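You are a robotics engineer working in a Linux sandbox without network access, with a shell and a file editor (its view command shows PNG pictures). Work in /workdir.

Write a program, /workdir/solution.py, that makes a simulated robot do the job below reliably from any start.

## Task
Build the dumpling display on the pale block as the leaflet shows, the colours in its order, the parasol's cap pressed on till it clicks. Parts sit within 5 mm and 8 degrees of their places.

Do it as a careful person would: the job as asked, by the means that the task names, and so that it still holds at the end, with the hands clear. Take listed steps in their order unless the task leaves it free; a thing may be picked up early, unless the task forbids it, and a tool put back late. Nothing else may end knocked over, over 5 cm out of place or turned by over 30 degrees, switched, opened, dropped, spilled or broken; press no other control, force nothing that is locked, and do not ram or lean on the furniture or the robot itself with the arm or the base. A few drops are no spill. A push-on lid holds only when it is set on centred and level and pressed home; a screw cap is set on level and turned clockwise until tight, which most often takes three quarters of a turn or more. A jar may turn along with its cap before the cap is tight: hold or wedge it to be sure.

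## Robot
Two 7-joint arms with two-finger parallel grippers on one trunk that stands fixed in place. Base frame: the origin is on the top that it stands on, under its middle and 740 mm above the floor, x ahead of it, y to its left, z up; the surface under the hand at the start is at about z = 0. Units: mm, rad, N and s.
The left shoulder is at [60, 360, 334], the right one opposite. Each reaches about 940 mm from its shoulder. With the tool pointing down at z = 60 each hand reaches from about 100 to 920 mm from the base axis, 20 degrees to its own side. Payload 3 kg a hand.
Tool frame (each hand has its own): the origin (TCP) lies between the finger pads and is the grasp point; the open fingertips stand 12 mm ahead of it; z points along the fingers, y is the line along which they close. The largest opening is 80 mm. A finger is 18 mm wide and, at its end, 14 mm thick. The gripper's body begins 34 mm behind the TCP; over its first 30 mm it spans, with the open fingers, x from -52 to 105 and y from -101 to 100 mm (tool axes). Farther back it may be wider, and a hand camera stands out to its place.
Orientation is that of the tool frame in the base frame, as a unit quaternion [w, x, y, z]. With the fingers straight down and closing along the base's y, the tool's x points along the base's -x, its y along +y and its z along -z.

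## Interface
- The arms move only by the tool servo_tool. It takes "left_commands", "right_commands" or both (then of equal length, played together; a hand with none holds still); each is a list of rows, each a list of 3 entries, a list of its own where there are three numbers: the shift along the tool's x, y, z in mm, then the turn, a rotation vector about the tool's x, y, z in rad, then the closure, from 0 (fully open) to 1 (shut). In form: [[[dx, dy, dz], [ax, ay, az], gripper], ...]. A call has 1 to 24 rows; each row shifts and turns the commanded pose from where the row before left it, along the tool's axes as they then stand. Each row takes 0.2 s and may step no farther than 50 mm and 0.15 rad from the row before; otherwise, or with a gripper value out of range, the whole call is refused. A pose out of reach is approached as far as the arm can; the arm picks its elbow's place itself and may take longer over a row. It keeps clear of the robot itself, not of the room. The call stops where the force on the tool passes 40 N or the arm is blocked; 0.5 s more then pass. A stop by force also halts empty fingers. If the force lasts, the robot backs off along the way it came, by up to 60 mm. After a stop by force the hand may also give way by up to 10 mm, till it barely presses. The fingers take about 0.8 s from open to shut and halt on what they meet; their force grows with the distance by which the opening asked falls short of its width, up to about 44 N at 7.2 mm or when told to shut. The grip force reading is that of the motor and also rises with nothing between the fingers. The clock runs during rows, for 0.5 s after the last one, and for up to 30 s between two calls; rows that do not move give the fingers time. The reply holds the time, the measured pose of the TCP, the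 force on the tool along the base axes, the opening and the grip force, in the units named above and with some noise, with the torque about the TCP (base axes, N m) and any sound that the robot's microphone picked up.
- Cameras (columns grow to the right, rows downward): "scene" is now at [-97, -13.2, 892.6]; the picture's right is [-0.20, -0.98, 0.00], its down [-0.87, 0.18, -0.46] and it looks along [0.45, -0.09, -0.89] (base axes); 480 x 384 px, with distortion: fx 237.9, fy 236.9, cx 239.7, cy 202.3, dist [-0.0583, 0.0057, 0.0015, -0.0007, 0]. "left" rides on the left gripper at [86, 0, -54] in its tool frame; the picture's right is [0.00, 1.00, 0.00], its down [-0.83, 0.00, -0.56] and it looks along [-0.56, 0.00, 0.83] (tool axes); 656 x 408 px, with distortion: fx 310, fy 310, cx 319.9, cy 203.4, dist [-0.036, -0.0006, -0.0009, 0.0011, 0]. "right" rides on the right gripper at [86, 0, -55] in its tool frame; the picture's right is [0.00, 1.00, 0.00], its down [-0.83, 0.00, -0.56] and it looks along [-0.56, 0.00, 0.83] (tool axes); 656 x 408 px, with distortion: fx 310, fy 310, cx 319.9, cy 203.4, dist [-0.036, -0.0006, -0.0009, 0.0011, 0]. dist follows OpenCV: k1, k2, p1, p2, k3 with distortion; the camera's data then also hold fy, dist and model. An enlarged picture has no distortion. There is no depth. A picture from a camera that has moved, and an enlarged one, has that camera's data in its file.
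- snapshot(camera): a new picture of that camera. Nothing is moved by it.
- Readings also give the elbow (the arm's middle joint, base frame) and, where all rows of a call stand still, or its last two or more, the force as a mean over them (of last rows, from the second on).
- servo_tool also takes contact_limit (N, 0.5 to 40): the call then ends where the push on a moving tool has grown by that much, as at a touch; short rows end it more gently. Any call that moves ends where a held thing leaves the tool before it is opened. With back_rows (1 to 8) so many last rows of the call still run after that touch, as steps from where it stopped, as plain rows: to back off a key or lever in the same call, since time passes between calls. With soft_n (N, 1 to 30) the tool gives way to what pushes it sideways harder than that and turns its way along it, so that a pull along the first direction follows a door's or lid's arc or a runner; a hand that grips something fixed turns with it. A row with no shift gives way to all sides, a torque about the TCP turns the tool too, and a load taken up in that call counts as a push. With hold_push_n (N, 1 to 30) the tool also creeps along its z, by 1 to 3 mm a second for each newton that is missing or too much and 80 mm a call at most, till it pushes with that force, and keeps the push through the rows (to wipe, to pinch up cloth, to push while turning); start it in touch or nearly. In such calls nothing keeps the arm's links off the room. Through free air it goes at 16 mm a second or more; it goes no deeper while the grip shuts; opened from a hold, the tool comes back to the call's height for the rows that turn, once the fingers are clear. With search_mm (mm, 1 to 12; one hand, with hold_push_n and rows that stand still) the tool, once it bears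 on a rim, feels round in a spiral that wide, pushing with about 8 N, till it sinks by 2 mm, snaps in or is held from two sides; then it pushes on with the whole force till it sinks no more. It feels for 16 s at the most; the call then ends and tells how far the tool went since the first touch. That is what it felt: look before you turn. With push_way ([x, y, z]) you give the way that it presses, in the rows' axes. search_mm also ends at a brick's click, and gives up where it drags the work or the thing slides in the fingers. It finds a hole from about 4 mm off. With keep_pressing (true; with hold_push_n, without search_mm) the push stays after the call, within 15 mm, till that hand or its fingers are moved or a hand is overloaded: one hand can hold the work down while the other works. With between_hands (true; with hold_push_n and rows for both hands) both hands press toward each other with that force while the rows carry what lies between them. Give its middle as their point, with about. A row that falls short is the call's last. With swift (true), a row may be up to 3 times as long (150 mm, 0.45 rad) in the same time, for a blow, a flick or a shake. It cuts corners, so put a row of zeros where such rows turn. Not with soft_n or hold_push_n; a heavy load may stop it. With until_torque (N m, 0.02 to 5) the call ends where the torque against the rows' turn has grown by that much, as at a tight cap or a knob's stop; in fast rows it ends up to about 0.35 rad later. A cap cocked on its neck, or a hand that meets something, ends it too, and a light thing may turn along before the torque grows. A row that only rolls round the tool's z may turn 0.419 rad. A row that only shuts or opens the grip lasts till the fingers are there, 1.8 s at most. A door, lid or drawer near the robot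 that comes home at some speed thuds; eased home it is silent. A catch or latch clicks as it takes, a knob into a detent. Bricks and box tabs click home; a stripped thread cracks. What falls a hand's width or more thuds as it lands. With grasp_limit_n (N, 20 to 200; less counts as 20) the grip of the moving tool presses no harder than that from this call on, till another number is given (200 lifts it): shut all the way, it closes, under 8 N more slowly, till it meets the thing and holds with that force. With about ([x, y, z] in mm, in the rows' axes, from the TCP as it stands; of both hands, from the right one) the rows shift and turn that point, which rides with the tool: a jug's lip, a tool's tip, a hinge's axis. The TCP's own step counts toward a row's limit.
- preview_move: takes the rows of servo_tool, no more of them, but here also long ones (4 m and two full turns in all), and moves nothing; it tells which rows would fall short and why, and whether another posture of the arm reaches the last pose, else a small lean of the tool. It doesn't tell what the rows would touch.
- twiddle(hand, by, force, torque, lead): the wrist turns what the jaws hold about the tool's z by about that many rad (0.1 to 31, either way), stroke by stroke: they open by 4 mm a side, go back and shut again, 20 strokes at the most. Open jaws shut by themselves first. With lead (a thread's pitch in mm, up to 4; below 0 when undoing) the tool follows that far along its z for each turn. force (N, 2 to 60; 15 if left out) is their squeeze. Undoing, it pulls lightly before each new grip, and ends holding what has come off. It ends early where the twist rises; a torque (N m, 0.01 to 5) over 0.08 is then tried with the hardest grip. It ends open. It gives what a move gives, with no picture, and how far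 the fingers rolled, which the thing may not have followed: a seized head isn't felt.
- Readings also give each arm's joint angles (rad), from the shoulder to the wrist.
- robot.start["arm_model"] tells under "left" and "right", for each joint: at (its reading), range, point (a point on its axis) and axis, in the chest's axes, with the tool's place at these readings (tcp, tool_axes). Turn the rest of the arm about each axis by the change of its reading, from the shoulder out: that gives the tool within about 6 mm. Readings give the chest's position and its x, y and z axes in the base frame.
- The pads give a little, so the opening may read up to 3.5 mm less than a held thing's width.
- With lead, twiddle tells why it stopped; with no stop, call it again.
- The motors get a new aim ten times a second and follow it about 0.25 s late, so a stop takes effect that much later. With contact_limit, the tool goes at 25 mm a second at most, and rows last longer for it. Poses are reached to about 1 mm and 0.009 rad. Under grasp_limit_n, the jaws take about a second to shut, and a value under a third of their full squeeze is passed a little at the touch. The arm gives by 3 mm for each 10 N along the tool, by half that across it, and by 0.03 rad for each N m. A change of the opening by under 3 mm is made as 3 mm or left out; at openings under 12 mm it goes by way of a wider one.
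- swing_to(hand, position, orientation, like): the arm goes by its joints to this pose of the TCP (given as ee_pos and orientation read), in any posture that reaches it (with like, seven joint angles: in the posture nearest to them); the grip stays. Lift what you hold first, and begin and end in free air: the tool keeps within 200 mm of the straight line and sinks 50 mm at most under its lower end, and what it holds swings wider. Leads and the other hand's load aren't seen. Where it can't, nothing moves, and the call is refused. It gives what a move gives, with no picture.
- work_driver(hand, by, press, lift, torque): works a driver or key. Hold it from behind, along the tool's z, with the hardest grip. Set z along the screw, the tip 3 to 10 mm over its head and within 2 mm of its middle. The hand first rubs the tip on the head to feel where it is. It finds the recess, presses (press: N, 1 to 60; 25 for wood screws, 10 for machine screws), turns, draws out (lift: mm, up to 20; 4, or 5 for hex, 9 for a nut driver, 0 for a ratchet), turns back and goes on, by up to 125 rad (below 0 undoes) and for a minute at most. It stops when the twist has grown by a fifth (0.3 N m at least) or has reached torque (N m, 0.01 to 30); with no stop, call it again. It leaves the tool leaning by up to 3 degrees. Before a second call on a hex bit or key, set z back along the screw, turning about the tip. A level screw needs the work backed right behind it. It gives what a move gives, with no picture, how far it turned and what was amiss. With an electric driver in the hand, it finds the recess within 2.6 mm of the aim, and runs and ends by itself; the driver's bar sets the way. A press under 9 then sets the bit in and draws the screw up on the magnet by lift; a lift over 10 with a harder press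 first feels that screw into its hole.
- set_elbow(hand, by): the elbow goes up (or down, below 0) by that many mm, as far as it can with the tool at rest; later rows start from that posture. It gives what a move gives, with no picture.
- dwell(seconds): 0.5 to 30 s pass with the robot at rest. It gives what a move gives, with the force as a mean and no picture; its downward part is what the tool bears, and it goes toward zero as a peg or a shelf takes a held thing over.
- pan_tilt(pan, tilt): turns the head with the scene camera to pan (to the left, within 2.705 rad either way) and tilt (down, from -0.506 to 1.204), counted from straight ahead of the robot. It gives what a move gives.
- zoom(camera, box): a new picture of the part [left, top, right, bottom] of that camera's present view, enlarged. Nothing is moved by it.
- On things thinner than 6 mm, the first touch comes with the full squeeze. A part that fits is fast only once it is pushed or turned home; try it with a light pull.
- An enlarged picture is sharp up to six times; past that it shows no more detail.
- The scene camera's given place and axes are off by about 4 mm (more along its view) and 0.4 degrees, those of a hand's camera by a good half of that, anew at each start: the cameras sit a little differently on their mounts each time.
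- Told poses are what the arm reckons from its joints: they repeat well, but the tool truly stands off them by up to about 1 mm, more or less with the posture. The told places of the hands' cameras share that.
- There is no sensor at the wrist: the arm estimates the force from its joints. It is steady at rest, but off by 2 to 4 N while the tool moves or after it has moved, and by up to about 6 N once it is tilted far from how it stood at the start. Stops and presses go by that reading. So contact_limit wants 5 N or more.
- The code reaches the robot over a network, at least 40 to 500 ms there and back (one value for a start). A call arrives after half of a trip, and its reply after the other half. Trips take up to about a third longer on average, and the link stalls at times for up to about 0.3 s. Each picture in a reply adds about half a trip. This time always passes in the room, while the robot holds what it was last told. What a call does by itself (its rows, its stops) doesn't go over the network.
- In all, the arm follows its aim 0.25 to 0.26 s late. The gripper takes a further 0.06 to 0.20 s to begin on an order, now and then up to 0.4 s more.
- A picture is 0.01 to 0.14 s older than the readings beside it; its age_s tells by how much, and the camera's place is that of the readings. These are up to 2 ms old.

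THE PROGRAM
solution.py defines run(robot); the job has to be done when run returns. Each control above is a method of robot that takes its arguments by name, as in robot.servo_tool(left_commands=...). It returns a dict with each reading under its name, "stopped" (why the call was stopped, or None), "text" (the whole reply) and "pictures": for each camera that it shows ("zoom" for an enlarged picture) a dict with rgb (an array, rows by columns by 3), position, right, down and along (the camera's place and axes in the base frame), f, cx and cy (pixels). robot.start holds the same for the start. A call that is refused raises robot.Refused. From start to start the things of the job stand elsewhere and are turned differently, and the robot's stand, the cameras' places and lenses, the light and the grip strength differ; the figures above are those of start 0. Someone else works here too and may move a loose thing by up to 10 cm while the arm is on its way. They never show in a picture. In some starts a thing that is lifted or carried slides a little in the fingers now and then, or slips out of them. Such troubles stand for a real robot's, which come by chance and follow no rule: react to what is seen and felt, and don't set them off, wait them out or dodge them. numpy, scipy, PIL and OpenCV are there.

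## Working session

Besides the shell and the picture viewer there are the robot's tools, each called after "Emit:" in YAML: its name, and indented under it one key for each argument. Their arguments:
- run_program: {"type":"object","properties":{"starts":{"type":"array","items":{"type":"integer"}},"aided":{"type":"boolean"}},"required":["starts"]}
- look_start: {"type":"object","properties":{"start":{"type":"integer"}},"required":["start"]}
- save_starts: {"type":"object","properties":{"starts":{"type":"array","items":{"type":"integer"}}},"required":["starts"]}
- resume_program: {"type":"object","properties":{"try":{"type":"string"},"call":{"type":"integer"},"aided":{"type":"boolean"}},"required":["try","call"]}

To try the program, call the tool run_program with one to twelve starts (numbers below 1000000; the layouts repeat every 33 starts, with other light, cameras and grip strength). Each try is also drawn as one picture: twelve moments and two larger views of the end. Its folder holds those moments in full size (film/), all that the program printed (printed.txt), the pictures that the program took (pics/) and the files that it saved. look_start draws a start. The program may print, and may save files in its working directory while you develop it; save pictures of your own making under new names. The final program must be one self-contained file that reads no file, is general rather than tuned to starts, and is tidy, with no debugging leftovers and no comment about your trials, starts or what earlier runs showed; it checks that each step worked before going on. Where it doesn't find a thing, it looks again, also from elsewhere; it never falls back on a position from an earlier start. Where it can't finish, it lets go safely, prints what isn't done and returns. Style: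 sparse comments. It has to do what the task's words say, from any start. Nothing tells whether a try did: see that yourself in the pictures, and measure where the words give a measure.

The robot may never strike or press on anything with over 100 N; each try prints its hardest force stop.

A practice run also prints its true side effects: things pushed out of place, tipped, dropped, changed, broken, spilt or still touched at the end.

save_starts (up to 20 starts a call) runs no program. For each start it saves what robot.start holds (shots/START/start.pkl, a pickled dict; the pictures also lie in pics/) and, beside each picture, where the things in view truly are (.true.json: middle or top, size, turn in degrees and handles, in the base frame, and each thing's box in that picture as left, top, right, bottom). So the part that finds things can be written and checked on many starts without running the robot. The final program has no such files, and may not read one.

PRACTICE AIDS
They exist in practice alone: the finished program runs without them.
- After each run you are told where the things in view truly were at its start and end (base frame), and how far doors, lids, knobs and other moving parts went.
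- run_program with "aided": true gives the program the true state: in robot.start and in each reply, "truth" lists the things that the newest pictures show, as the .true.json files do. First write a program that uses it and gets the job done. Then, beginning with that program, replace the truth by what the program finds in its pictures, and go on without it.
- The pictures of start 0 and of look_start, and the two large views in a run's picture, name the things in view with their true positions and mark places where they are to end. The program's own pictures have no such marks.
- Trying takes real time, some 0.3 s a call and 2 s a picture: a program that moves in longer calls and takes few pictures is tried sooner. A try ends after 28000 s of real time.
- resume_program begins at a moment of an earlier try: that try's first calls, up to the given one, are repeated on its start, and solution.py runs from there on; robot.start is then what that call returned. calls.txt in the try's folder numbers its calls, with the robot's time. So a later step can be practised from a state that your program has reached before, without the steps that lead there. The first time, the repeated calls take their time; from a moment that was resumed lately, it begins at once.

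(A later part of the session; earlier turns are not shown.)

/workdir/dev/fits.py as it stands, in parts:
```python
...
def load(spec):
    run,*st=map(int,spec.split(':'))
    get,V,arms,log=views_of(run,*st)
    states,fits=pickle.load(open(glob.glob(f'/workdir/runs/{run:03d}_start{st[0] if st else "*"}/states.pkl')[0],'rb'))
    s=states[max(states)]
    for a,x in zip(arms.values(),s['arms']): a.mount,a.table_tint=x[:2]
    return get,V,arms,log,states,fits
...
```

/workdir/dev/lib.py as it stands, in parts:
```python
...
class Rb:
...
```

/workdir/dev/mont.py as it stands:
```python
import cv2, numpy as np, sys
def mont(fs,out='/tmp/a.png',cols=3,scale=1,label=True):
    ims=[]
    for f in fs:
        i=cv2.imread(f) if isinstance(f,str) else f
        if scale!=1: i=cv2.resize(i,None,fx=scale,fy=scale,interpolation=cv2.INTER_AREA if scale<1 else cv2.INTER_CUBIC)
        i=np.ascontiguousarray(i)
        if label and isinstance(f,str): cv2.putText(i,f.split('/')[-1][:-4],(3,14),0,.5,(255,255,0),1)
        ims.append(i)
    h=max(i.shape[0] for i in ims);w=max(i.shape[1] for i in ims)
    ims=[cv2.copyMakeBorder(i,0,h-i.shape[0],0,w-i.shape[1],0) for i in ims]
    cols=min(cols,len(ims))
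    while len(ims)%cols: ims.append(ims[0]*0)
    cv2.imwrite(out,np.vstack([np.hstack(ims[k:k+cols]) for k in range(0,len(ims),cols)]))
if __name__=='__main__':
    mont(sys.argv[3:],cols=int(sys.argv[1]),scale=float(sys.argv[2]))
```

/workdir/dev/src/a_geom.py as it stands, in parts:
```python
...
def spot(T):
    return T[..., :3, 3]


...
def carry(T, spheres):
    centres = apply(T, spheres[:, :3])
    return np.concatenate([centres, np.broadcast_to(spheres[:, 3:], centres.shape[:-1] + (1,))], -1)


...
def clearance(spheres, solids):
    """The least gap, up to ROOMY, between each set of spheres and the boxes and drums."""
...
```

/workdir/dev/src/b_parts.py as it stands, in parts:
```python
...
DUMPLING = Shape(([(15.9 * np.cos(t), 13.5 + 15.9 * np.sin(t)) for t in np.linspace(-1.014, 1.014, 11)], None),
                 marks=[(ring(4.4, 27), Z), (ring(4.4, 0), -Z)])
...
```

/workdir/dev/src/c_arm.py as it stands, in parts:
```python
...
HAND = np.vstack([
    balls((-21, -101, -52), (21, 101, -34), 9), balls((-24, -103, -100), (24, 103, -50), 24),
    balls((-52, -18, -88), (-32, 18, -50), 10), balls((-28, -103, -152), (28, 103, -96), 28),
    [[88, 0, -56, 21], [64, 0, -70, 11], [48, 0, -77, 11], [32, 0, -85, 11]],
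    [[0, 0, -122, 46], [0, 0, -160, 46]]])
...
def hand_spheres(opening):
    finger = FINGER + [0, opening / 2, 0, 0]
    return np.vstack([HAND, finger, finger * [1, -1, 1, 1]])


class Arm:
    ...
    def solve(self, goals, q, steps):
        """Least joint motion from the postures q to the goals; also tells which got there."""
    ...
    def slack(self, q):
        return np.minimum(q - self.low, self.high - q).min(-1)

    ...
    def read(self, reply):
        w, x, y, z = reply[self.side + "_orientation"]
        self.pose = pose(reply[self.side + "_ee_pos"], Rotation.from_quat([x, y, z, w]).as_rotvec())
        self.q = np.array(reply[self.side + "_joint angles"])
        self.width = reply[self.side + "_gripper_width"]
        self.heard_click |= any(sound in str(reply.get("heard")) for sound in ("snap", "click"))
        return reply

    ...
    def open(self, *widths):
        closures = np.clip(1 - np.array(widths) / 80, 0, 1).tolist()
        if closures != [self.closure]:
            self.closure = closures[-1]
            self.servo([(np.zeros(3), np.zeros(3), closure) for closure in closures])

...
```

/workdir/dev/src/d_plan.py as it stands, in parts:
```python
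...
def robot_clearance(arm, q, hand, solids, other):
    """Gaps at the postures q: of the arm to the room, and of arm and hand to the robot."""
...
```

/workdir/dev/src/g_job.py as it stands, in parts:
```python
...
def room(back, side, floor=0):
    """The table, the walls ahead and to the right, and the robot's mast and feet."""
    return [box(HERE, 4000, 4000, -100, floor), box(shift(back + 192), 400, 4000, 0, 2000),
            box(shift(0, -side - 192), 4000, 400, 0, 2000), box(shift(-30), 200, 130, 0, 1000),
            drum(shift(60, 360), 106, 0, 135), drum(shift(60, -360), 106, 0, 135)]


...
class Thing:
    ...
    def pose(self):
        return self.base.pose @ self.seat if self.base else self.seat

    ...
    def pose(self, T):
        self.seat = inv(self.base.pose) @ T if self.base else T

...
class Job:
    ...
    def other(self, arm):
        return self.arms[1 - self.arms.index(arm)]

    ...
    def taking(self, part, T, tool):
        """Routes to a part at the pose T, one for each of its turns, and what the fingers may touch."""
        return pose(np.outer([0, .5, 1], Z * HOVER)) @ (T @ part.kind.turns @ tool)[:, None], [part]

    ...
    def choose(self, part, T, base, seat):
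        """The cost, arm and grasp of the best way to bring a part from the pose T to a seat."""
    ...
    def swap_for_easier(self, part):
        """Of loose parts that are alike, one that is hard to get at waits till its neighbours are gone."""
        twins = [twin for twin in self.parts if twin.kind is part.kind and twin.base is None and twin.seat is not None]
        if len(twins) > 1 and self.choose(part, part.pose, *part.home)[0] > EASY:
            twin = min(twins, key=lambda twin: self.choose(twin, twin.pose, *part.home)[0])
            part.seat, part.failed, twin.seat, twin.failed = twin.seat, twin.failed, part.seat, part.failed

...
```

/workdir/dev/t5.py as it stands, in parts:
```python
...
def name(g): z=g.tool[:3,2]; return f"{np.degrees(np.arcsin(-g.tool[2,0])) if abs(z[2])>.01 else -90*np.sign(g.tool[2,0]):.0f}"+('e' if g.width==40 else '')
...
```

Emit:
run_program:
  starts: [26,27,28,29,30,31,32]
  aided: true

```text
start 26: the program ran to its end; ended at 82 s after 47 calls; force stops 0; side effects: none; picture: runs/027_start26/film.png
truly, at the start (base frame, mm): bamboo stick middle [394.0, -317.0, 85.0], turned -94.0 degrees; bamboo stick middle [391.0, -362.0, 85.0], turned -94.0 degrees; green dumpling middle [305.0, 344.0, 18.0], turned -99.0 degrees; white dumpling middle [437.0, 385.0, 18.0], turned -99.0 degrees; pink dumpling middle [264.0, 476.0, 18.0], turned -99.0 degrees; brown dumpling middle [366.0, 334.0, 18.0], turned -99.0 degrees; yellow dumpling middle [325.0, 466.0, 18.0], turned -99.0 degrees; green dumpling middle [386.0, 456.0, 18.0], turned -99.0 degrees; green dumpling middle [254.0, 415.0, 18.0], turned -99.0 degrees; white dumpling middle [376.0, 395.0, 18.0], turned -99.0 degrees; pink dumpling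 middle [427.0, 324.0, 18.0], turned -99.0 degrees; brown dumpling middle [244.0, 354.0, 18.0], turned -99.0 degrees; yellow dumpling middle [447.0, 446.0, 18.0], turned -99.0 degrees; green dumpling middle [315.0, 405.0, 18.0], turned -99.0 degrees; blue sign middle [463.0, -252.0, 63.0], turned -94.0 degrees; parasol pole middle [457.0, -344.0, 102.0], turned -94.0 degrees
truly, at the end (base frame, mm): bamboo stick middle [400.0, -228.0, 85.0], turned -94.0 degrees; bamboo stick middle [397.0, -273.0, 85.0], turned -94.0 degrees; bamboo stick middle [394.0, -317.0, 85.0], turned -94.0 degrees; bamboo stick middle [391.0, -362.0, 85.0], turned -94.0 degrees; green dumpling middle [305.0, 344.0, 18.0], turned -99.0 degrees; white dumpling middle [437.0, 385.0, 18.0], turned -99.0 degrees; pink dumpling middle [264.0, 476.0, 18.0], turned -99.0 degrees; brown dumpling middle [366.0, 334.0, 18.0], turned -99.0 degrees; yellow dumpling middle [325.0, 466.0, 18.0], turned -99.0 degrees; green dumpling middle [386.0, 456.0, 18.0], turned -99.0 degrees; green dumpling middle [254.0, 415.0, 18.0], turned -99.0 degrees; white dumpling middle [376.0, 395.0, 18.0], turned -99.0 degrees; pink dumpling middle [427.0, 324.0, 18.0], turned -99.0 degrees; brown dumpling middle [244.0, 354.0, 18.0], turned -99.0 degrees; yellow dumpling middle [447.0, 446.0, 18.0], turned -99.0 degrees; green dumpling middle [315.0, 405.0, 18.0], turned -99.0 degrees
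Stopped: survey only. Not done: stick, stick, stick, stick, green dumpling, brown dumpling, green dumpling, brown dumpling, white dumpling, yellow dumpling, white dumpling, yellow dumpling, pink dumpling, green dumpling, pink dumpling, green dumpling, sign, pole, canopy, cap
calls 47 real 188 in calls 138
robot time 51

start 27: the program ran to its end; ended at 72 s after 46 calls; force stops 0; side effects: none; picture: runs/027_start27/film.png
truly, at the start (base frame, mm): bamboo stick middle [343.0, -194.0, 85.0], turned -79.0 degrees; bamboo stick middle [352.0, -239.0, 85.0], turned -79.0 degrees; bamboo stick middle [360.0, -283.0, 85.0], turned -79.0 degrees; bamboo stick middle [369.0, -327.0, 85.0], turned -79.0 degrees; green dumpling middle [334.0, 362.0, 18.0], turned -106.0 degrees; white dumpling middle [470.0, 387.0, 18.0], turned -106.0 degrees; pink dumpling middle [309.0, 498.0, 18.0], turned -106.0 degrees; brown dumpling middle [394.0, 345.0, 18.0], turned -106.0 degrees; yellow dumpling middle [368.0, 481.0, 18.0], turned -106.0 degrees; green dumpling middle [428.0, 464.0, 18.0], turned -106.0 degrees; green dumpling middle [291.0, 438.0, 18.0], turned -106.0 degrees; white dumpling middle [411.0, 404.0, 18.0], turned -106.0 degrees; pink dumpling middle [453.0, 328.0, 18.0], turned -106.0 degrees; brown dumpling middle [274.0, 379.0, 18.0], turned -106.0 degrees; yellow dumpling middle [487.0, 447.0, 18.0], turned -106.0 degrees; green dumpling middle [351.0, 421.0, 18.0], turned -106.0 degrees
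truly, at the end (base frame, mm): bamboo stick middle [343.0, -194.0, 85.0], turned -79.0 degrees; bamboo stick middle [352.0, -239.0, 85.0], turned -79.0 degrees; bamboo stick middle [360.0, -283.0, 85.0], turned -79.0 degrees; bamboo stick middle [369.0, -327.0, 85.0], turned -79.0 degrees; green dumpling middle [334.0, 362.0, 18.0], turned -106.0 degrees; white dumpling middle [470.0, 387.0, 18.0], turned -106.0 degrees; pink dumpling middle [309.0, 498.0, 18.0], turned -106.0 degrees; brown dumpling middle [394.0, 345.0, 18.0], turned -106.0 degrees; yellow dumpling middle [368.0, 481.0, 18.0], turned -106.0 degrees; green dumpling middle [428.0, 464.0, 18.0], turned -106.0 degrees; green dumpling middle [291.0, 438.0, 18.0], turned -106.0 degrees; white dumpling middle [411.0, 404.0, 18.0], turned -106.0 degrees; pink dumpling middle [453.0, 328.0, 18.0], turned -106.0 degrees; brown dumpling middle [274.0, 379.0, 18.0], turned -106.0 degrees; yellow dumpling middle [487.0, 447.0, 18.0], turned -106.0 degrees; green dumpling middle [351.0, 421.0, 18.0], turned -106.0 degrees
Stopped: survey only. Not done: stick, stick, stick, stick, green dumpling, brown dumpling, green dumpling, brown dumpling, white dumpling, yellow dumpling, white dumpling, yellow dumpling, pink dumpling, green dumpling, pink dumpling, green dumpling, sign, pole, canopy, cap
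calls 46 real 195 in calls 142
robot time 45

start 28: the program ran to its end; ended at 68 s after 46 calls; force stops 0; side effects: none; picture: runs/027_start28/film.png
truly, at the start (base frame, mm): bamboo stick middle [339.0, -304.0, 85.0], turned -55.0 degrees; bamboo stick middle [365.0, -341.0, 85.0], turned -55.0 degrees; bamboo stick middle [390.0, -378.0, 85.0], turned -55.0 degrees; bamboo stick middle [416.0, -415.0, 85.0], turned -55.0 degrees; green dumpling middle [308.0, 258.0, 18.0], turned -78.0 degrees; white dumpling middle [416.0, 345.0, 18.0], turned -78.0 degrees; pink dumpling middle [222.0, 367.0, 18.0], turned -78.0 degrees; brown dumpling middle [369.0, 272.0, 18.0], turned -78.0 degrees; yellow dumpling middle [282.0, 380.0, 18.0], turned -78.0 degrees; green dumpling middle [343.0, 393.0, 18.0], turned -78.0 degrees; green dumpling middle [235.0, 306.0, 18.0], turned -78.0 degrees; white dumpling middle [356.0, 332.0, 18.0], turned -78.0 degrees; pink dumpling middle [429.0, 285.0, 18.0], turned -78.0 degrees; brown dumpling middle [248.0, 245.0, 18.0], turned -78.0 degrees; yellow dumpling middle [403.0, 406.0, 18.0], turned -78.0 degrees; green dumpling middle [295.0, 319.0, 18.0], turned -78.0 degrees
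truly, at the end (base frame, mm): bamboo stick middle [339.0, -304.0, 85.0], turned -55.0 degrees; bamboo stick middle [365.0, -341.0, 85.0], turned -55.0 degrees; bamboo stick middle [390.0, -378.0, 85.0], turned -55.0 degrees; bamboo stick middle [416.0, -415.0, 85.0], turned -55.0 degrees; green dumpling middle [308.0, 258.0, 18.0], turned -78.0 degrees; white dumpling middle [416.0, 345.0, 18.0], turned -78.0 degrees; pink dumpling middle [222.0, 367.0, 18.0], turned -78.0 degrees; brown dumpling middle [369.0, 272.0, 18.0], turned -78.0 degrees; yellow dumpling middle [282.0, 380.0, 18.0], turned -78.0 degrees; green dumpling middle [343.0, 393.0, 18.0], turned -78.0 degrees; green dumpling middle [235.0, 306.0, 18.0], turned -78.0 degrees; white dumpling middle [356.0, 332.0, 18.0], turned -78.0 degrees; pink dumpling middle [429.0, 285.0, 18.0], turned -78.0 degrees; brown dumpling middle [248.0, 245.0, 18.0], turned -78.0 degrees; yellow dumpling middle [403.0, 406.0, 18.0], turned -78.0 degrees; green dumpling middle [295.0, 319.0, 18.0], turned -78.0 degrees
Stopped: survey only. Not done: stick, stick, stick, stick, green dumpling, brown dumpling, green dumpling, brown dumpling, white dumpling, yellow dumpling, white dumpling, yellow dumpling, pink dumpling, green dumpling, pink dumpling, green dumpling, sign, pole, canopy, cap
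calls 46 real 174 in calls 126
robot time 43

start 29: the program ran to its end; ended at 75 s after 46 calls; force stops 0; side effects: none; picture: runs/027_start29/film.png
truly, at the start (base frame, mm): bamboo stick middle [339.0, -256.0, 85.0], turned -105.0 degrees; bamboo stick middle [327.0, -299.0, 85.0], turned -105.0 degrees; bamboo stick middle [315.0, -343.0, 85.0], turned -105.0 degrees; bamboo stick middle [303.0, -386.0, 85.0], turned -105.0 degrees; green dumpling middle [262.0, 293.0, 18.0], turned -103.0 degrees; white dumpling middle [397.0, 327.0, 18.0], turned -103.0 degrees; pink dumpling middle [229.0, 428.0, 18.0], turned -103.0 degrees; brown dumpling middle [322.0, 280.0, 18.0], turned -103.0 degrees; yellow dumpling middle [289.0, 414.0, 18.0], turned -103.0 degrees; green dumpling middle [350.0, 401.0, 18.0], turned -103.0 degrees; green dumpling middle [215.0, 367.0, 18.0], turned -103.0 degrees; white dumpling middle [336.0, 340.0, 18.0], turned -103.0 degrees; pink dumpling middle [383.0, 266.0, 18.0], turned -103.0 degrees; brown dumpling middle [201.0, 307.0, 18.0], turned -103.0 degrees; yellow dumpling middle [410.0, 387.0, 18.0], turned -103.0 degrees; green dumpling middle [276.0, 354.0, 18.0], turned -103.0 degrees
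truly, at the end (base frame, mm): bamboo stick middle [339.0, -256.0, 85.0], turned -105.0 degrees; bamboo stick middle [327.0, -299.0, 85.0], turned -105.0 degrees; bamboo stick middle [315.0, -343.0, 85.0], turned -105.0 degrees; bamboo stick middle [303.0, -386.0, 85.0], turned -105.0 degrees; green dumpling middle [262.0, 293.0, 18.0], turned -103.0 degrees; white dumpling middle [397.0, 327.0, 18.0], turned -103.0 degrees; pink dumpling middle [229.0, 428.0, 18.0], turned -103.0 degrees; brown dumpling middle [322.0, 280.0, 18.0], turned -103.0 degrees; yellow dumpling middle [289.0, 414.0, 18.0], turned -103.0 degrees; green dumpling middle [350.0, 401.0, 18.0], turned -103.0 degrees; green dumpling middle [215.0, 367.0, 18.0], turned -103.0 degrees; white dumpling middle [336.0, 340.0, 18.0], turned -103.0 degrees; pink dumpling middle [383.0, 266.0, 18.0], turned -103.0 degrees; brown dumpling middle [201.0, 307.0, 18.0], turned -103.0 degrees; yellow dumpling middle [410.0, 387.0, 18.0], turned -103.0 degrees; green dumpling middle [276.0, 354.0, 18.0], turned -103.0 degrees
Stopped: survey only. Not done: stick, stick, stick, stick, green dumpling, brown dumpling, green dumpling, brown dumpling, white dumpling, yellow dumpling, white dumpling, yellow dumpling, pink dumpling, green dumpling, pink dumpling, green dumpling, sign, pole, canopy, cap
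calls 46 real 180 in calls 130
robot time 48

start 30: the program ran to its end; ended at 80 s after 47 calls; force stops 0; side effects: none; picture: runs/027_start30/film.png
truly, at the start (base frame, mm): green dumpling middle [396.0, 335.0, 18.0], turned -85.0 degrees; white dumpling middle [514.0, 407.0, 18.0], turned -85.0 degrees; pink dumpling middle [324.0, 454.0, 18.0], turned -85.0 degrees; brown dumpling middle [457.0, 340.0, 18.0], turned -85.0 degrees; yellow dumpling middle [385.0, 459.0, 18.0], turned -85.0 degrees; green dumpling middle [447.0, 464.0, 18.0], turned -85.0 degrees; green dumpling middle [329.0, 392.0, 18.0], turned -85.0 degrees; white dumpling middle [452.0, 402.0, 18.0], turned -85.0 degrees; pink dumpling middle [519.0, 345.0, 18.0], turned -85.0 degrees; brown dumpling middle [334.0, 330.0, 18.0], turned -85.0 degrees; yellow dumpling middle [509.0, 469.0, 18.0], turned -85.0 degrees; green dumpling middle [390.0, 397.0, 18.0], turned -85.0 degrees; blue sign middle [443.0, -234.0, 63.0], turned -110.0 degrees; parasol pole middle [411.0, -320.0, 102.0], turned -110.0 degrees; parasol canopy middle [124.0, -107.0, 19.0], turned -122.0 degrees; display leaflet middle [621.0, 36.0, 133.0], turned -90.0 degrees
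truly, at the end (base frame, mm): bamboo stick middle [388.0, -193.0, 85.0], turned -110.0 degrees; bamboo stick middle [373.0, -235.0, 85.0], turned -110.0 degrees; bamboo stick middle [358.0, -277.0, 85.0], turned -110.0 degrees; bamboo stick middle [342.0, -320.0, 85.0], turned -110.0 degrees; green dumpling middle [396.0, 335.0, 18.0], turned -85.0 degrees; white dumpling middle [514.0, 407.0, 18.0], turned -85.0 degrees; pink dumpling middle [324.0, 454.0, 18.0], turned -85.0 degrees; brown dumpling middle [457.0, 340.0, 18.0], turned -85.0 degrees; yellow dumpling middle [385.0, 459.0, 18.0], turned -85.0 degrees; green dumpling middle [447.0, 464.0, 18.0], turned -85.0 degrees; green dumpling middle [329.0, 392.0, 18.0], turned -85.0 degrees; white dumpling middle [452.0, 402.0, 18.0], turned -85.0 degrees; pink dumpling middle [519.0, 345.0, 18.0], turned -85.0 degrees; brown dumpling middle [334.0, 330.0, 18.0], turned -85.0 degrees; yellow dumpling middle [509.0, 469.0, 18.0], turned -85.0 degrees; green dumpling middle [390.0, 397.0, 18.0], turned -85.0 degrees
Stopped: survey only. Not done: stick, stick, stick, stick, green dumpling, brown dumpling, green dumpling, brown dumpling, white dumpling, yellow dumpling, white dumpling, yellow dumpling, pink dumpling, green dumpling, pink dumpling, green dumpling, sign, pole, canopy, cap
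calls 47 real 211 in calls 150
robot time 50

start 31: the program ran to its end; ended at 72 s after 46 calls; force stops 0; side effects: none; picture: runs/027_start31/film.png
truly, at the start (base frame, mm): bamboo stick middle [377.0, -297.0, 85.0], turned -91.0 degrees; bamboo stick middle [376.0, -342.0, 85.0], turned -91.0 degrees; bamboo stick middle [376.0, -387.0, 85.0], turned -91.0 degrees; bamboo stick middle [376.0, -432.0, 85.0], turned -91.0 degrees; green dumpling middle [289.0, 226.0, 18.0], turned -81.0 degrees; white dumpling middle [402.0, 306.0, 18.0], turned -81.0 degrees; pink dumpling middle [209.0, 339.0, 18.0], turned -81.0 degrees; brown dumpling middle [350.0, 235.0, 18.0], turned -81.0 degrees; yellow dumpling middle [270.0, 348.0, 18.0], turned -81.0 degrees; green dumpling middle [331.0, 358.0, 18.0], turned -81.0 degrees; green dumpling middle [218.0, 278.0, 18.0], turned -81.0 degrees; white dumpling middle [341.0, 296.0, 18.0], turned -81.0 degrees; pink dumpling middle [411.0, 244.0, 18.0], turned -81.0 degrees; brown dumpling middle [227.0, 216.0, 18.0], turned -81.0 degrees; yellow dumpling middle [393.0, 367.0, 18.0], turned -81.0 degrees; green dumpling middle [279.0, 287.0, 18.0], turned -81.0 degrees
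truly, at the end (base frame, mm): bamboo stick middle [377.0, -297.0, 85.0], turned -91.0 degrees; bamboo stick middle [376.0, -342.0, 85.0], turned -91.0 degrees; bamboo stick middle [376.0, -387.0, 85.0], turned -91.0 degrees; bamboo stick middle [376.0, -432.0, 85.0], turned -91.0 degrees; green dumpling middle [289.0, 226.0, 18.0], turned -81.0 degrees; white dumpling middle [402.0, 306.0, 18.0], turned -81.0 degrees; pink dumpling middle [209.0, 339.0, 18.0], turned -81.0 degrees; brown dumpling middle [350.0, 235.0, 18.0], turned -81.0 degrees; yellow dumpling middle [270.0, 348.0, 18.0], turned -81.0 degrees; green dumpling middle [331.0, 358.0, 18.0], turned -81.0 degrees; green dumpling middle [218.0, 278.0, 18.0], turned -81.0 degrees; white dumpling middle [341.0, 296.0, 18.0], turned -81.0 degrees; pink dumpling middle [411.0, 244.0, 18.0], turned -81.0 degrees; brown dumpling middle [227.0, 216.0, 18.0], turned -81.0 degrees; yellow dumpling middle [393.0, 367.0, 18.0], turned -81.0 degrees; green dumpling middle [279.0, 287.0, 18.0], turned -81.0 degrees
Stopped: survey only. Not done: stick, stick, stick, stick, green dumpling, brown dumpling, green dumpling, brown dumpling, white dumpling, yellow dumpling, white dumpling, yellow dumpling, pink dumpling, green dumpling, pink dumpling, green dumpling, sign, pole, canopy, cap
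calls 46 real 205 in calls 147
robot time 46

start 32: the program ran to its end; ended at 91 s after 48 calls; force stops 0; side effects: none; picture: runs/027_start32/film.png
truly, at the start (base frame, mm): bamboo stick middle [355.0, -321.0, 85.0], turned -88.0 degrees; bamboo stick middle [357.0, -366.0, 85.0], turned -88.0 degrees; bamboo stick middle [359.0, -410.0, 85.0], turned -88.0 degrees; bamboo stick middle [360.0, -455.0, 85.0], turned -88.0 degrees; green dumpling middle [269.0, 211.0, 18.0], turned -111.0 degrees; white dumpling middle [407.0, 225.0, 18.0], turned -111.0 degrees; pink dumpling middle [255.0, 349.0, 18.0], turned -111.0 degrees; brown dumpling middle [327.0, 189.0, 18.0], turned -111.0 degrees; yellow dumpling middle [313.0, 327.0, 18.0], turned -111.0 degrees; green dumpling middle [371.0, 305.0, 18.0], turned -111.0 degrees; green dumpling middle [233.0, 291.0, 18.0], turned -111.0 degrees; white dumpling middle [349.0, 247.0, 18.0], turned -111.0 degrees; pink dumpling middle [385.0, 167.0, 18.0], turned -111.0 degrees; brown dumpling middle [211.0, 233.0, 18.0], turned -111.0 degrees; yellow dumpling middle [429.0, 283.0, 18.0], turned -111.0 degrees; green dumpling middle [291.0, 269.0, 18.0], turned -111.0 degrees
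truly, at the end (base frame, mm): bamboo stick middle [355.0, -321.0, 85.0], turned -88.0 degrees; bamboo stick middle [357.0, -366.0, 85.0], turned -88.0 degrees; bamboo stick middle [359.0, -410.0, 85.0], turned -88.0 degrees; bamboo stick middle [360.0, -455.0, 85.0], turned -88.0 degrees; green dumpling middle [269.0, 211.0, 18.0], turned -111.0 degrees; white dumpling middle [407.0, 225.0, 18.0], turned -111.0 degrees; pink dumpling middle [255.0, 349.0, 18.0], turned -111.0 degrees; brown dumpling middle [327.0, 189.0, 18.0], turned -111.0 degrees; yellow dumpling middle [313.0, 327.0, 18.0], turned -111.0 degrees; green dumpling middle [371.0, 305.0, 18.0], turned -111.0 degrees; green dumpling middle [233.0, 291.0, 18.0], turned -111.0 degrees; white dumpling middle [349.0, 247.0, 18.0], turned -111.0 degrees; pink dumpling middle [385.0, 167.0, 18.0], turned -111.0 degrees; brown dumpling middle [211.0, 233.0, 18.0], turned -111.0 degrees; yellow dumpling middle [429.0, 283.0, 18.0], turned -111.0 degrees; green dumpling middle [291.0, 269.0, 18.0], turned -111.0 degrees
Stopped: survey only. Not done: stick, stick, stick, stick, green dumpling, brown dumpling, green dumpling, brown dumpling, white dumpling, yellow dumpling, white dumpling, yellow dumpling, pink dumpling, green dumpling, pink dumpling, green dumpling, sign, pole, canopy, cap
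calls 48 real 220 in calls 158
robot time 54
```

```bash
cd /workdir && cat dev/fits.py | head -40; cat dev/ev.py; python3 - 26 < dev/ev.py; python3 - 27 < dev/ev.py; ls runs | grep -E '^02[1-5]'
```

```text
# python3 - RUN[:START] CALL[:k] ... : draws the fits made on these calls
import sys; sys.path.insert(0,'/workdir')
from dev.lib import *
def load(spec):
    run,*st=map(int,spec.split(':'))
    get,V,arms,log=views_of(run,*st)
    states,fits=pickle.load(open(glob.glob(f'/workdir/runs/{run:03d}_start{st[0] if st else "*"}/states.pkl')[0],'rb'))
    s=states[max(states)]
    for a,x in zip(arms.values(),s['arms']): a.mount,a.table_tint=x[:2]
    return get,V,arms,log,states,fits
SH=dict(stick=STICK,sign=SIGN,pole=POLE,canopy=CANOPY,cap=CAP,**FIXTURES)
def tile(ims,w=3,out='/tmp/o.png'):
    ims=ims+[ims[0]*0]*(-len(ims)%w); cv2.imwrite(out,np.vstack([np.hstack(ims[i:i+w]) for i in range(0,len(ims),w)]))
if __name__=='__main__':
    get,V,arms,log,states,fits=load(sys.argv[1]); ims=[]; b0=min(states) if min(states)>100 else 0
    for c in map(int,sys.argv[2:]):
        v=get(c-b0); F=[f for f in fits if f[0]==c]
        if len(F)>4:
            print(c,[(round(f[4],2),f[3][:3,2].round(1).tolist()) for f in F]); F=[max(F,key=lambda f:f[4])]
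        im=show(v,[(SH.get(n,DUMPLING),T) for _,n,T0,T,s in F],k=1)
        im=cv2.resize(im,(656,408)); cv2.putText(im,f'{c} '+' '.join(f'{n[:6]} {s:.2f}' for _,n,_,_,s in F),(5,20),0,.6,(255,255,0),2); ims.append(im)
    tile(ims,2 if len(ims)<=4 else 3)
# python3 - RUN < dev/ev.py : first survey against the truth
import sys; sys.path.insert(0,'/workdir')
from dev.st import *
import os
for d in sorted(glob.glob(f'/workdir/runs/{int(sys.argv[1]):03d}_start*')):
    st=int(d.split('start')[1])
    if not os.path.exists(d+'/states.pkl'): print(st,'no states'); continue
    s0,log=pickle.load(open(d+'/log.pkl','rb'))[:2]; states,fits=pickle.load(open(d+'/states.pkl','rb'))
    if not states: print(st,'EMPTY'); continue
    j=job_at(f'{sys.argv[1]}:{st}',min(states))
    th=[t for n,k,r,_ in log[:min(states)] if isinstance(r,dict) for t in r.get('truth',[])]
    for f in glob.glob(f'shots/{st%33}/pics/*.true.json'): th+=json.load(open(f))['things']
    def err(p,key):
        if p.seat is None: return 'MISSING'
        c=apply(p.pose,Z*p.shape.length/2); e=[np.array(t['centre'])-c for t in th if key in t['name']]
        if not e: return '?'
        e=min(e,key=norm); return round(float(norm(e[:2] if p in j.fixtures else e)),1)
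    de=[err(p,p.name) for p in j.parts[4:16]]
    print(st,'calls',min(states),'dump',max(de) if all(isinstance(x,float) for x in de) else de,*[f'{p.name} {err(p,k)}' for p,k in ((j.canopy,'canopy'),(j.cap,'parasol cap'),(j.tray,'tray'),(j.rack,'holder'),(j.leaflet,'leaflet'),(j.parts[0],'stick'),(j.pole,'pole'))],'block',six(j.block.pose)[[0,1,5]].round(1),'walls',np.round(j.walls-np.array([j.block.pose[0,3],0])),'cap',None if j.cap.seat is None else (spot(j.cap.pose).round(),j.cap.pose[2,2].round(1)))
14 calls 47 dump 3.8 canopy ? cap ? tray ? rack ? leaflet ? stick 0.6 pole ? block [359.3 -95.  -90.2] walls [391. 692.] cap (array([ 467., -225.,    8.]), np.float64(0.0))
17 calls 47 dump 5.9 canopy 3.7 cap ? tray ? rack ? leaflet 9.8 stick 3.4 pole 3.1 block [309.3  54.3 -90. ] walls [389. 548.] cap (array([ 409., -120.,    8.]), np.float64(0.0))
20 calls 47 dump 2.4 canopy ? cap ? tray ? rack ? leaflet ? stick 2.1 pole ? block [360.5   4.3 -90.1] walls [388. 600.] cap (array([ 274., -121.,    8.]), np.float64(0.0))
23 calls 46 dump 3.1 canopy ? cap ? tray ? rack ? leaflet ? stick 0.2 pole ? block [359.9 -95.1 -90. ] walls [385. 696.] cap (array([ 220., -308.,    8.]), np.float64(0.0))
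24 calls 45 dump 3.3 canopy ? cap ? tray ? rack ? leaflet ? stick 1.7 pole ? block [359.1 -95.7 -90.1] walls [388. 696.] cap (array([ 255., -134.,    8.]), np.float64(0.0))
25 calls 48 dump 2.0 canopy ? cap ? tray ? rack ? leaflet ? stick 2.5 pole ? block [359.8 -93.7 -90. ] walls [391. 696.] cap (array([ 187., -387.,    8.]), np.float64(0.0))
3 calls 45 dump 1.9 canopy ? cap ? tray ? rack ? leaflet ? stick 1.0 pole ? block [360.2 -94.9 -89.9] walls [387. 692.] cap (array([ 263., -197.,    8.]), np.float64(0.0))
26 calls 47 dump 2.5 canopy ? cap ? tray ? rack ? leaflet ? stick 2.4 pole 1.8 block [360.   54.2 -90.1] walls [387. 544.] cap (array([ 175., -361.,    8.]), np.float64(0.0))
27 calls 46 dump 3.4 canopy ? cap ? tray ? rack ? leaflet ? stick 2.7 pole ? block [360.3  54.  -90.2] walls [389. 544.] cap (array([ 162., -114.,    8.]), np.float64(0.0))
28 calls 46 dump 2.9 canopy ? cap ? tray ? rack ? leaflet ? stick 1.6 pole ? block [360.6   4.6 -90.1] walls [389. 596.] cap (array([ 467., -119.,    8.]), np.float64(0.0))
29 calls 46 dump 2.1 canopy ? cap ? tray ? rack ? leaflet ? stick 2.9 pole ? block [358.4   3.6 -90.2] walls [391. 600.] cap (array([163.,  -1.,   8.]), np.float64(0.0))
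30 calls 47 dump 5.0 canopy 2.4 cap ? tray ? rack ? leaflet 8.2 stick 3.2 pole 3.7 block [359.8  55.4 -89.8] walls [391. 544.] cap (array([ 218., -275.,    8.]), np.float64(0.0))
31 calls 46 dump 2.5 canopy ? cap ? tray ? rack ? leaflet ? stick 1.2 pole ? block [309.8 -45.6 -90. ] walls [387. 644.] cap (array([ 238., -403.,    8.]), np.float64(0.0))
32 calls 48 dump 3.0 canopy ? cap ? tray ? rack ? leaflet ? stick 1.1 pole ? block [360.5 -96.1 -90.1] walls [389. 700.] cap (array([ 202., -506.,    8.]), np.float64(0.0))
021_start6
022_start6
023_start44
023_start7
023_start9
024_start66
024_start67
024_start68
024_start69
024_start70
024_start71
024_start72
024_start73
024_start74
024_start75
024_start76
024_start77
025_start12
025_start13
025_start15
025_start16
025_start18
025_start19
025_start21
025_start22
```

```bash
cd /workdir && cat dev/lib.py | head -40; cat > dev/mk.py <<'E'
# collect the surveyed state of every layout
import sys; sys.path.insert(0,'/workdir')
from dev.st import *
import os
L={}
for run in (24,25,26,27):
    for d in sorted(glob.glob(f'/workdir/runs/{run:03d}_start*')):
        st=int(d.split('start')[1])
        if not os.path.exists(d+'/states.pkl'): continue
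        s0,log=pickle.load(open(d+'/log.pkl','rb'))[:2]; states,_=pickle.load(open(d+'/states.pkl','rb'))
        k=min(states); r=[l[2] for l in log[:k] if isinstance(l[2],dict) and 'left_ee_pos' in l[2]][-1]
        L[st%33]=(s0,states[k],{k:v for k,v in r.items() if k!='pictures'})
pickle.dump(L,open('/workdir/dev/layouts.pkl','wb')); print(sorted(L))
E
python3 - < dev/mk.py
cat > dev/lay.py <<'E'
import sys; sys.path.insert(0,'/workdir')
from dev.fits import *
import time
LAY=pickle.load(open('/workdir/dev/layouts.pkl','rb'))
def layout(n):
    s0,s,r=LAY[n]; j=Job(Rb(s0)); T=j.fixtures+j.parts
    for t,(b,seat,done) in zip(T,s['things']): t.base,t.seat,t.done=None if b is None else T[b],seat,done
    for a,x in zip(j.arms,s['arms']): a.mount,a.table_tint,a.parked,a.closure=x; a.read(r)
    j.walls=s['walls']; j.room=room(*j.walls)
    return j
def gname(g): return f"{np.degrees(np.arctan2(-g.tool[2,0],-g.tool[2,2])):.0f}"+('e' if g.width==40 else '') if g else ''
def upto(j,k):
    for p in j.parts[:k]: p.base,p.seat=p.home; p.done=True
E
cat > dev/all.py <<'E'
import sys; sys.path.insert(0,'/workdir')
from dev.lay import *
for st in map(int,sys.argv[1:]):
    j=layout(st); t0=time.time(); out=f'{st}: '
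    for p in j.parts:
        if p.shape is DUMPLING: j.swap_for_easier(p)
        c,a,g=j.choose(p,p.pose,*p.home); out+=f"{p.name[:2] if not p.shape is DUMPLING else ''}{a.side[0].upper() if a else '-'}{gname(g)}:{c:.0f} " if c>6 or p in j.parts[-2:] else '.'
        if p in j.parts[-2:]: out+=str(spot(p.pose)[:2].round().astype(int))+' '
        p.base,p.seat=p.home
    print(out,round(time.time()-t0),'s',flush=True)
E
export OMP_NUM_THREADS=1 OPENBLAS_NUM_THREADS=1; (python3 - $(seq 0 2 32) < dev/all.py > /tmp/a0.txt &  python3 - $(seq 1 2 32) < dev/all.py > /tmp/a1.txt; wait); sort -n /tmp/a0.txt /tmp/a1.txt
```

```text
import sys,glob,pickle,time,json,types
sys.path.insert(0,'/workdir/dev')
for f in sorted(glob.glob('/workdir/dev/src/[a-z]_*.py')): exec(compile(open(f).read(),f,'exec'))
from mont import mont
np.set_printoptions(precision=2,suppress=True,linewidth=170)
class Rb:
    def __init__(s,start): s.start=start
def views_of(run,start=None):
    s,log=pickle.load(open(glob.glob(f'/workdir/runs/{run:03d}_start{"*" if start is None else start}/log.pkl')[0],'rb'))[:2]
    arms={k:Arm(Rb(s),k) for k in('left','right')}; V={}
    for i,(n,k,r,t) in enumerate(log):
        if isinstance(r,str): continue
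        if 'left_ee_pos' in r:
            for a in arms.values(): a.read(r)
        for c,p in r['pictures'].items():
            V[i+1]=(dict(p,rgb=cv2.imdecode(p['rgb'],1)),k.get('camera'),{k:(a.pose,a.width) for k,a in arms.items()},c)
    def get(i):
        p,cam,st,c=V[i]; a=arms.get(cam)
        if a: a.pose,a.width=st[cam]
        return View(p,a)
    return get,V,arms,log
def show(v,items,k=2,box=None,gamma=.7,mask=False):
    im=(255*(v.rgb[:,:,::-1]/255.)**gamma).astype(np.uint8)
    if mask: im[v.open_parts()<.5]//=2
    im=cv2.resize(im,None,fx=k,fy=k,interpolation=cv2.INTER_CUBIC); U=[]
    for sh,T in items:
        l=Outline(v,sh,T,v.open_parts()); U.append(l.pixels)
        for u in l.pixels: cv2.circle(im,tuple(np.round((u+.5)*k-.5).astype(int)),1 if k>1 else 0,(0,255,0),-1)
    if box=='auto':
        U=np.vstack(U); 
        if not len(U): return im
        box=[*np.maximum(U.min(0)-25,0),*(U.max(0)+25)]
    if box is not None: b=(np.array(box)*k).astype(int); im=im[b[1]:b[3],b[0]:b[2]]
    return im
def six(T): return np.r_[spot(T),np.degrees(rotvec_of(T))]
def topdown(v,z=10,s=2.4,X0=760,X1=20,Y0=300,Y1=-760):
    y,x=np.meshgrid(np.arange(Y0,Y1,-s),np.arange(X0,X1,-s)); P=np.stack([x,y,x*0+z],-1)
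    return v.sample(v.rgb,v.project(P))[:,:,::-1].copy(), (lambda p:(int((Y0-p[1])/s),int((X0-p[0])/s)))
SURV=[4,5,8,10,11,14,17,20,26,28,30]
[0, 1, 2, 3, 4, 5, 6, 7, 8, 9, 10, 11, 12, 13, 14, 15, 16, 17, 18, 19, 20, 21, 22, 23, 24, 25, 26, 27, 28, 29, 30, 31, 32]
0: ......R0:7 R15:9 ....L-45:8 .....caL30:14 [ 192 -359] caR-90:12 [ 537 -319]  18 s
1: .......L-30:6 ....L-30:6 .....caR-45:5 [ 259 -409] ca-:inf [ 584 -201]  24 s
2: .......R0:7 ...L-15:6 ..R15:15 ...caR-45:5 [ 192 -225] caR60:7 [ 369 -530]  30 s
3: .......L-30:7 ...L0:6 L-45:8 .....caR-15:2 [230 -71] ca-:inf [ 263 -197]  31 s
4: ...........L-30:8 .L-15:6 R15:11 L-45:6 ..caL0:4 [ 218 -216] ca-:inf [ 257 -371]  24 s
5: .stL15:7 stL-30:8 stR30:9 R15:8 .L-30:6 R15:9 .L-45:9 L60:8 ...R-45:12 .siR-30:7 .caR-45:6 [142 -67] caR60:7 [ 389 -135]  39 s
6: .......R15:8 ..L45:8 L-45:6 .R15:7 L-45:10 ...caR15:4 [185 -59] caR-90:16 [ 363 -520]  28 s
7: ......R15:8 R0:9 ......L-45:9 ...caR-45:4 [114 -93] caL75:9 [ 325 -254]  19 s
8: ...........L-30:6 ..L-45:8 ...caR-45:6 [ 185 -472] ca-:inf [ 346 -339]  17 s
9: ................siR15:17 .caR-45:5 [ 215 -488] ca-:inf [ 138 -140]  21 s
10: .........L15:6 ........caR-30:5 [ 200 -184] ca-:inf [ 637 -376]  20 s
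11: stL15:7 stL15:9 stL15:12 stL15:17 L-30:6 R15:9 R-15:7 ..L-15:6 .L-45:7 .R0:7 L-60:16 R30:16 siR45:13 .caR-30:4 [ 333 -543] caL-90:14 [ 378 -320]  57 s
12: ............L-30:6 .....caL30:8 [ 107 -214] ca-:inf [ 465 -184]  22 s
13: .......R15:12 .....L-45:8 L-30:8 ...caL30:8 [ 119 -212] caL-75:8 [ 277 -244]  31 s
14: ..stL15:7 ..L-15:8 ......R0:9 .....caL15:20 [ 206 -359] ca-:inf [ 467 -225]  24 s
15: ............L-45:7 .....caR-15:3 [ 325 -586] ca-:inf [ 188 -278]  27 s
16: ......L-30:6 L-30:6 ....L-45:6 .....caL0:4 [ 218 -256] ca-:inf [ 111 -444]  27 s
17: ..stL0:6 stL15:7 .R15:9 .....L0:6 .L-45:9 L-45:8 ...caR-45:6 [ 121 -208] ca-:inf [ 409 -120]  28 s
18: ............L-30:6 .L15:6 ...caL0:5 [ 186 -194] ca-:inf [ 191 -379]  19 s
19: ....R15:8 .R15:7 L-60:14 .L-15:6 .L-45:7 L15:7 .L-60:14 R30:15 ..caR-30:4 [ 271 -268] ca-:inf [462 -93]  32 s
20: .......R0:9 .L-30:8 ...R15:7 L-45:9 .siR-30:13 .caL0:4 [ 207 -227] caR60:9 [ 274 -121]  16 s
21: ...stL0:6 ..L-30:7 R15:11 .....L-45:10 L-45:10 ...caL15:3 [184  36] ca-:inf [ 382 -503]  26 s
22: ......L-30:6 -:inf .....L-45:8 L-30:9 L-45:7 ..caR-45:5 [ 251 -387] caL-75:8 [ 149 -142]  24 s
23: ..................caR-45:5 [ 191 -506] ca-:inf [ 220 -308]  12 s
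24: ....R15:9 ..R15:10 .R0:7 ....R15:18 ...caR15:4 [163  -2] caR60:5 [ 255 -134]  32 s
25: ....R0:7 ..L-45:7 ...L15:6 L-45:9 ...siR-30:6 .caR-45:6 [ 112 -183] ca-:inf [ 187 -387]  16 s
26: .....R15:11 ........L-30:7 ...caR-30:5 [ 174 -165] ca-:inf [ 175 -361]  29 s
27: .......L-30:7 ....L-15:6 .....caL30:4 [165  75] caR60:4 [ 162 -114]  16 s
28: .......L-30:7 .L-30:7 ..L-15:6 .R15:11 L-45:6 ..caR-30:4 [ 213 -171] ca-:inf [ 467 -119]  25 s
29: ...stL15:7 L-30:7 ..R30:13 .L15:6 .L-30:6 ..L-45:9 L-45:9 ..caL30:7 [ 106 -198] caR60:4 [163  -1]  27 s
30: ..............L-30:6 ...caR-45:5 [ 122 -108] ca-:inf [ 218 -275]  16 s
31: ......R0:7 L-30:7 .R15:7 ....R15:10 ...caR-45:6 [ 114 -172] caR45:7 [ 238 -403]  17 s
32: ......R0:6 R-15:8 ....L-45:9 .....caR-30:4 [ 217 -185] caR45:4 [ 202 -506]  26 s
```

```bash
cd /workdir && cat > /tmp/w.py <<'E'
import sys; sys.path.insert(0,'/workdir')
from dev.lay import *
j=layout(16); a=j.arms[1]; print(a.low,a.high,a.points.round(),sep='\n')
def why(j,p,arm):
    solids=j.solids([p]); own=[(p.pose@piece,half) for piece,half in p.shape.solids]
    for g in p.kind.grasps:
        routes,mates=j.taking(p,p.pose,g.tool)
        body,fingers=np.split(hand_spheres(g.opening),[len(HAND)])
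        gb=clearance(carry(routes,body),solids+own).min(1); gf=clearance(carry(routes,fingers),solids).min(1)
        ok=(gb>-15)&(gf>-10)
        best=[]
        for i in np.flatnonzero(ok):
            seeds=arm.seeds(routes[[i],0])[0]
            q,re=arm.solve(np.repeat(routes[[i],0],len(seeds),0),seeds,25)
            for qq in q[re]:
                tr,tb=robot_clearance(arm,qq[None],HAND,solids,j.other(arm).parked)
                best.append((min(gb[i],2.5*gf[i],tr[0],tb[0],(arm.slack(qq)-.09)*100),gb[i],gf[i],tr[0],tb[0],arm.slack(qq),qq))
        if best:
            b=max(best,key=lambda x:x[0]); print(arm.side,gname(g),np.round(b[:6],2),b[6].round(2))
for n,k in((16,19),(18,19),(22,7),(26,19),(25,19)):
    j=layout(n); p=j.parts[k]
    if n==22: p=min([x for x in j.parts if x.name==p.name],key=lambda x:norm(spot(x.pose)-[195,371,0]))
    print(n,spot(p.pose),p.pose[:3,2])
    for a in j.arms: why(j,p,a)
E
python3 - < /tmp/w.py
```

```text
[-2.86 -1.73 -2.86  0.1  -2.86  0.   -3.65]
[2.86 1.73 2.86 3.04 2.86 3.12 2.08]
[[  60. -360.  334.]
 [  60. -360.  334.]
 [  12. -369.  646.]
 [  90. -347.  659.]
 [ 446. -250.  523.]
 [ 446. -250.  523.]
 [ 531. -228.  416.]]
16 [ 111.21 -444.16    7.99] [ 0.94 -0.34  0.  ]
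18 [ 190.53 -378.64    7.99] [-0.71  0.71  0.  ]
left 135 [-14.85  -4.88  -5.94  -7.    44.38   0.7 ] [1.16 1.03 0.13 1.47 1.5  0.81 0.77]
right 135 [-14.85  -4.88  -5.94  -6.91  52.38   0.19] [ 1.08  0.54 -0.5   2.84 -0.    0.84 -0.29]
22 [195.   370.73   3.98] [0. 0. 1.]
left -45 [-5.96 -5.96 -1.89 30.   40.69  0.07] [-0.5   0.26  0.13  2.97  0.42  0.69 -0.01]
left -45 [-2.82 -2.12 -1.13 30.   42.6   0.06] [ 0.11  0.25  0.11  2.97 -0.64  0.74  0.1 ]
left -60 [-9.25 -9.25 -2.5  30.   58.44  0.23] [ 0.24  0.42  0.09  2.81 -0.52  0.98  0.09]
left -60 [-7.5  -7.5  -2.64 30.   63.22  0.29] [-0.11  0.43  0.06  2.74 -0.08  1.02  0.03]
right 15 [-5.57 -4.97 -2.23 30.    0.58  0.52] [ 0.93  1.21  0.64  1.16 -0.42  0.99 -1.67]
right 15 [-3.95 -3.95 -1.54 30.    6.34  0.63] [ 0.94  1.1   0.54  1.36 -0.32  0.74 -1.18]
right 30 [-6.81 -0.17 -2.73 -4.18 18.93  0.53] [ 1.15  1.2   0.23  1.01  0.31  1.14 -2.05]
right 30 [-1.64 -1.64  0.15 20.48 30.29  0.5 ] [ 1.03  1.23  0.43  1.01  0.09  1.12 -1.97]
right -45 [-6.51 -3.5  -2.6  -5.34 34.93  0.58] [1.12 0.99 0.23 1.49 1.08 0.58 1.1 ]
right -45 [-2.82 -2.12 -1.13 16.22 35.28  0.52] [1.02 1.   0.36 1.51 0.95 0.52 1.15]
right -60 [-9.25 -9.25 -2.5  -2.4  50.44  0.71] [1.15 1.02 0.13 1.47 1.48 0.82 0.79]
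right -60 [-7.5  -7.5  -1.95 -1.37 51.83  0.71] [1.14 1.01 0.12 1.48 1.47 0.83 0.79]
26 [ 174.81 -361.32    8.01] [0.53 0.85 0.  ]
right 135 [-14.01  -4.86  -5.6  -12.05  50.59   0.23] [-0.36  0.45  0.08  2.81  0.26  0.93  0.  ]
25 [ 186.54 -387.07    7.98] [0.38 0.92 0.  ]
left 135 [-10.09  -8.9    0.48  30.   -10.09   0.3 ] [ 0.93  1.43  0.91  0.88 -0.74  1.28 -1.98]
right 135 [-29.54 -12.43  -1.89 -29.54  37.16   0.13] [ 0.51  0.39 -0.56  2.91  0.58  0.79 -0.31]
```

```bash
cd /workdir && ls runs/025_start16 runs/025_start16/film; python3 - <<'E'
import cv2
im=cv2.imread('/workdir/runs/025_start16/film.png'); print(im.shape)
E
```

```text
runs/025_start16:
calls.txt
film
film.png
log.pkl
pics
printed.txt
solution.py
states.pkl
trace.txt

runs/025_start16/film:
00_0s.png
01_32s.png
02_70s.png
03_111s.png
04_159s.png
05_224s.png
06_358s.png
07_502s.png
08_664s.png
09_731s.png
10_777s.png
11_821s.png
(1000, 1280, 3)
```

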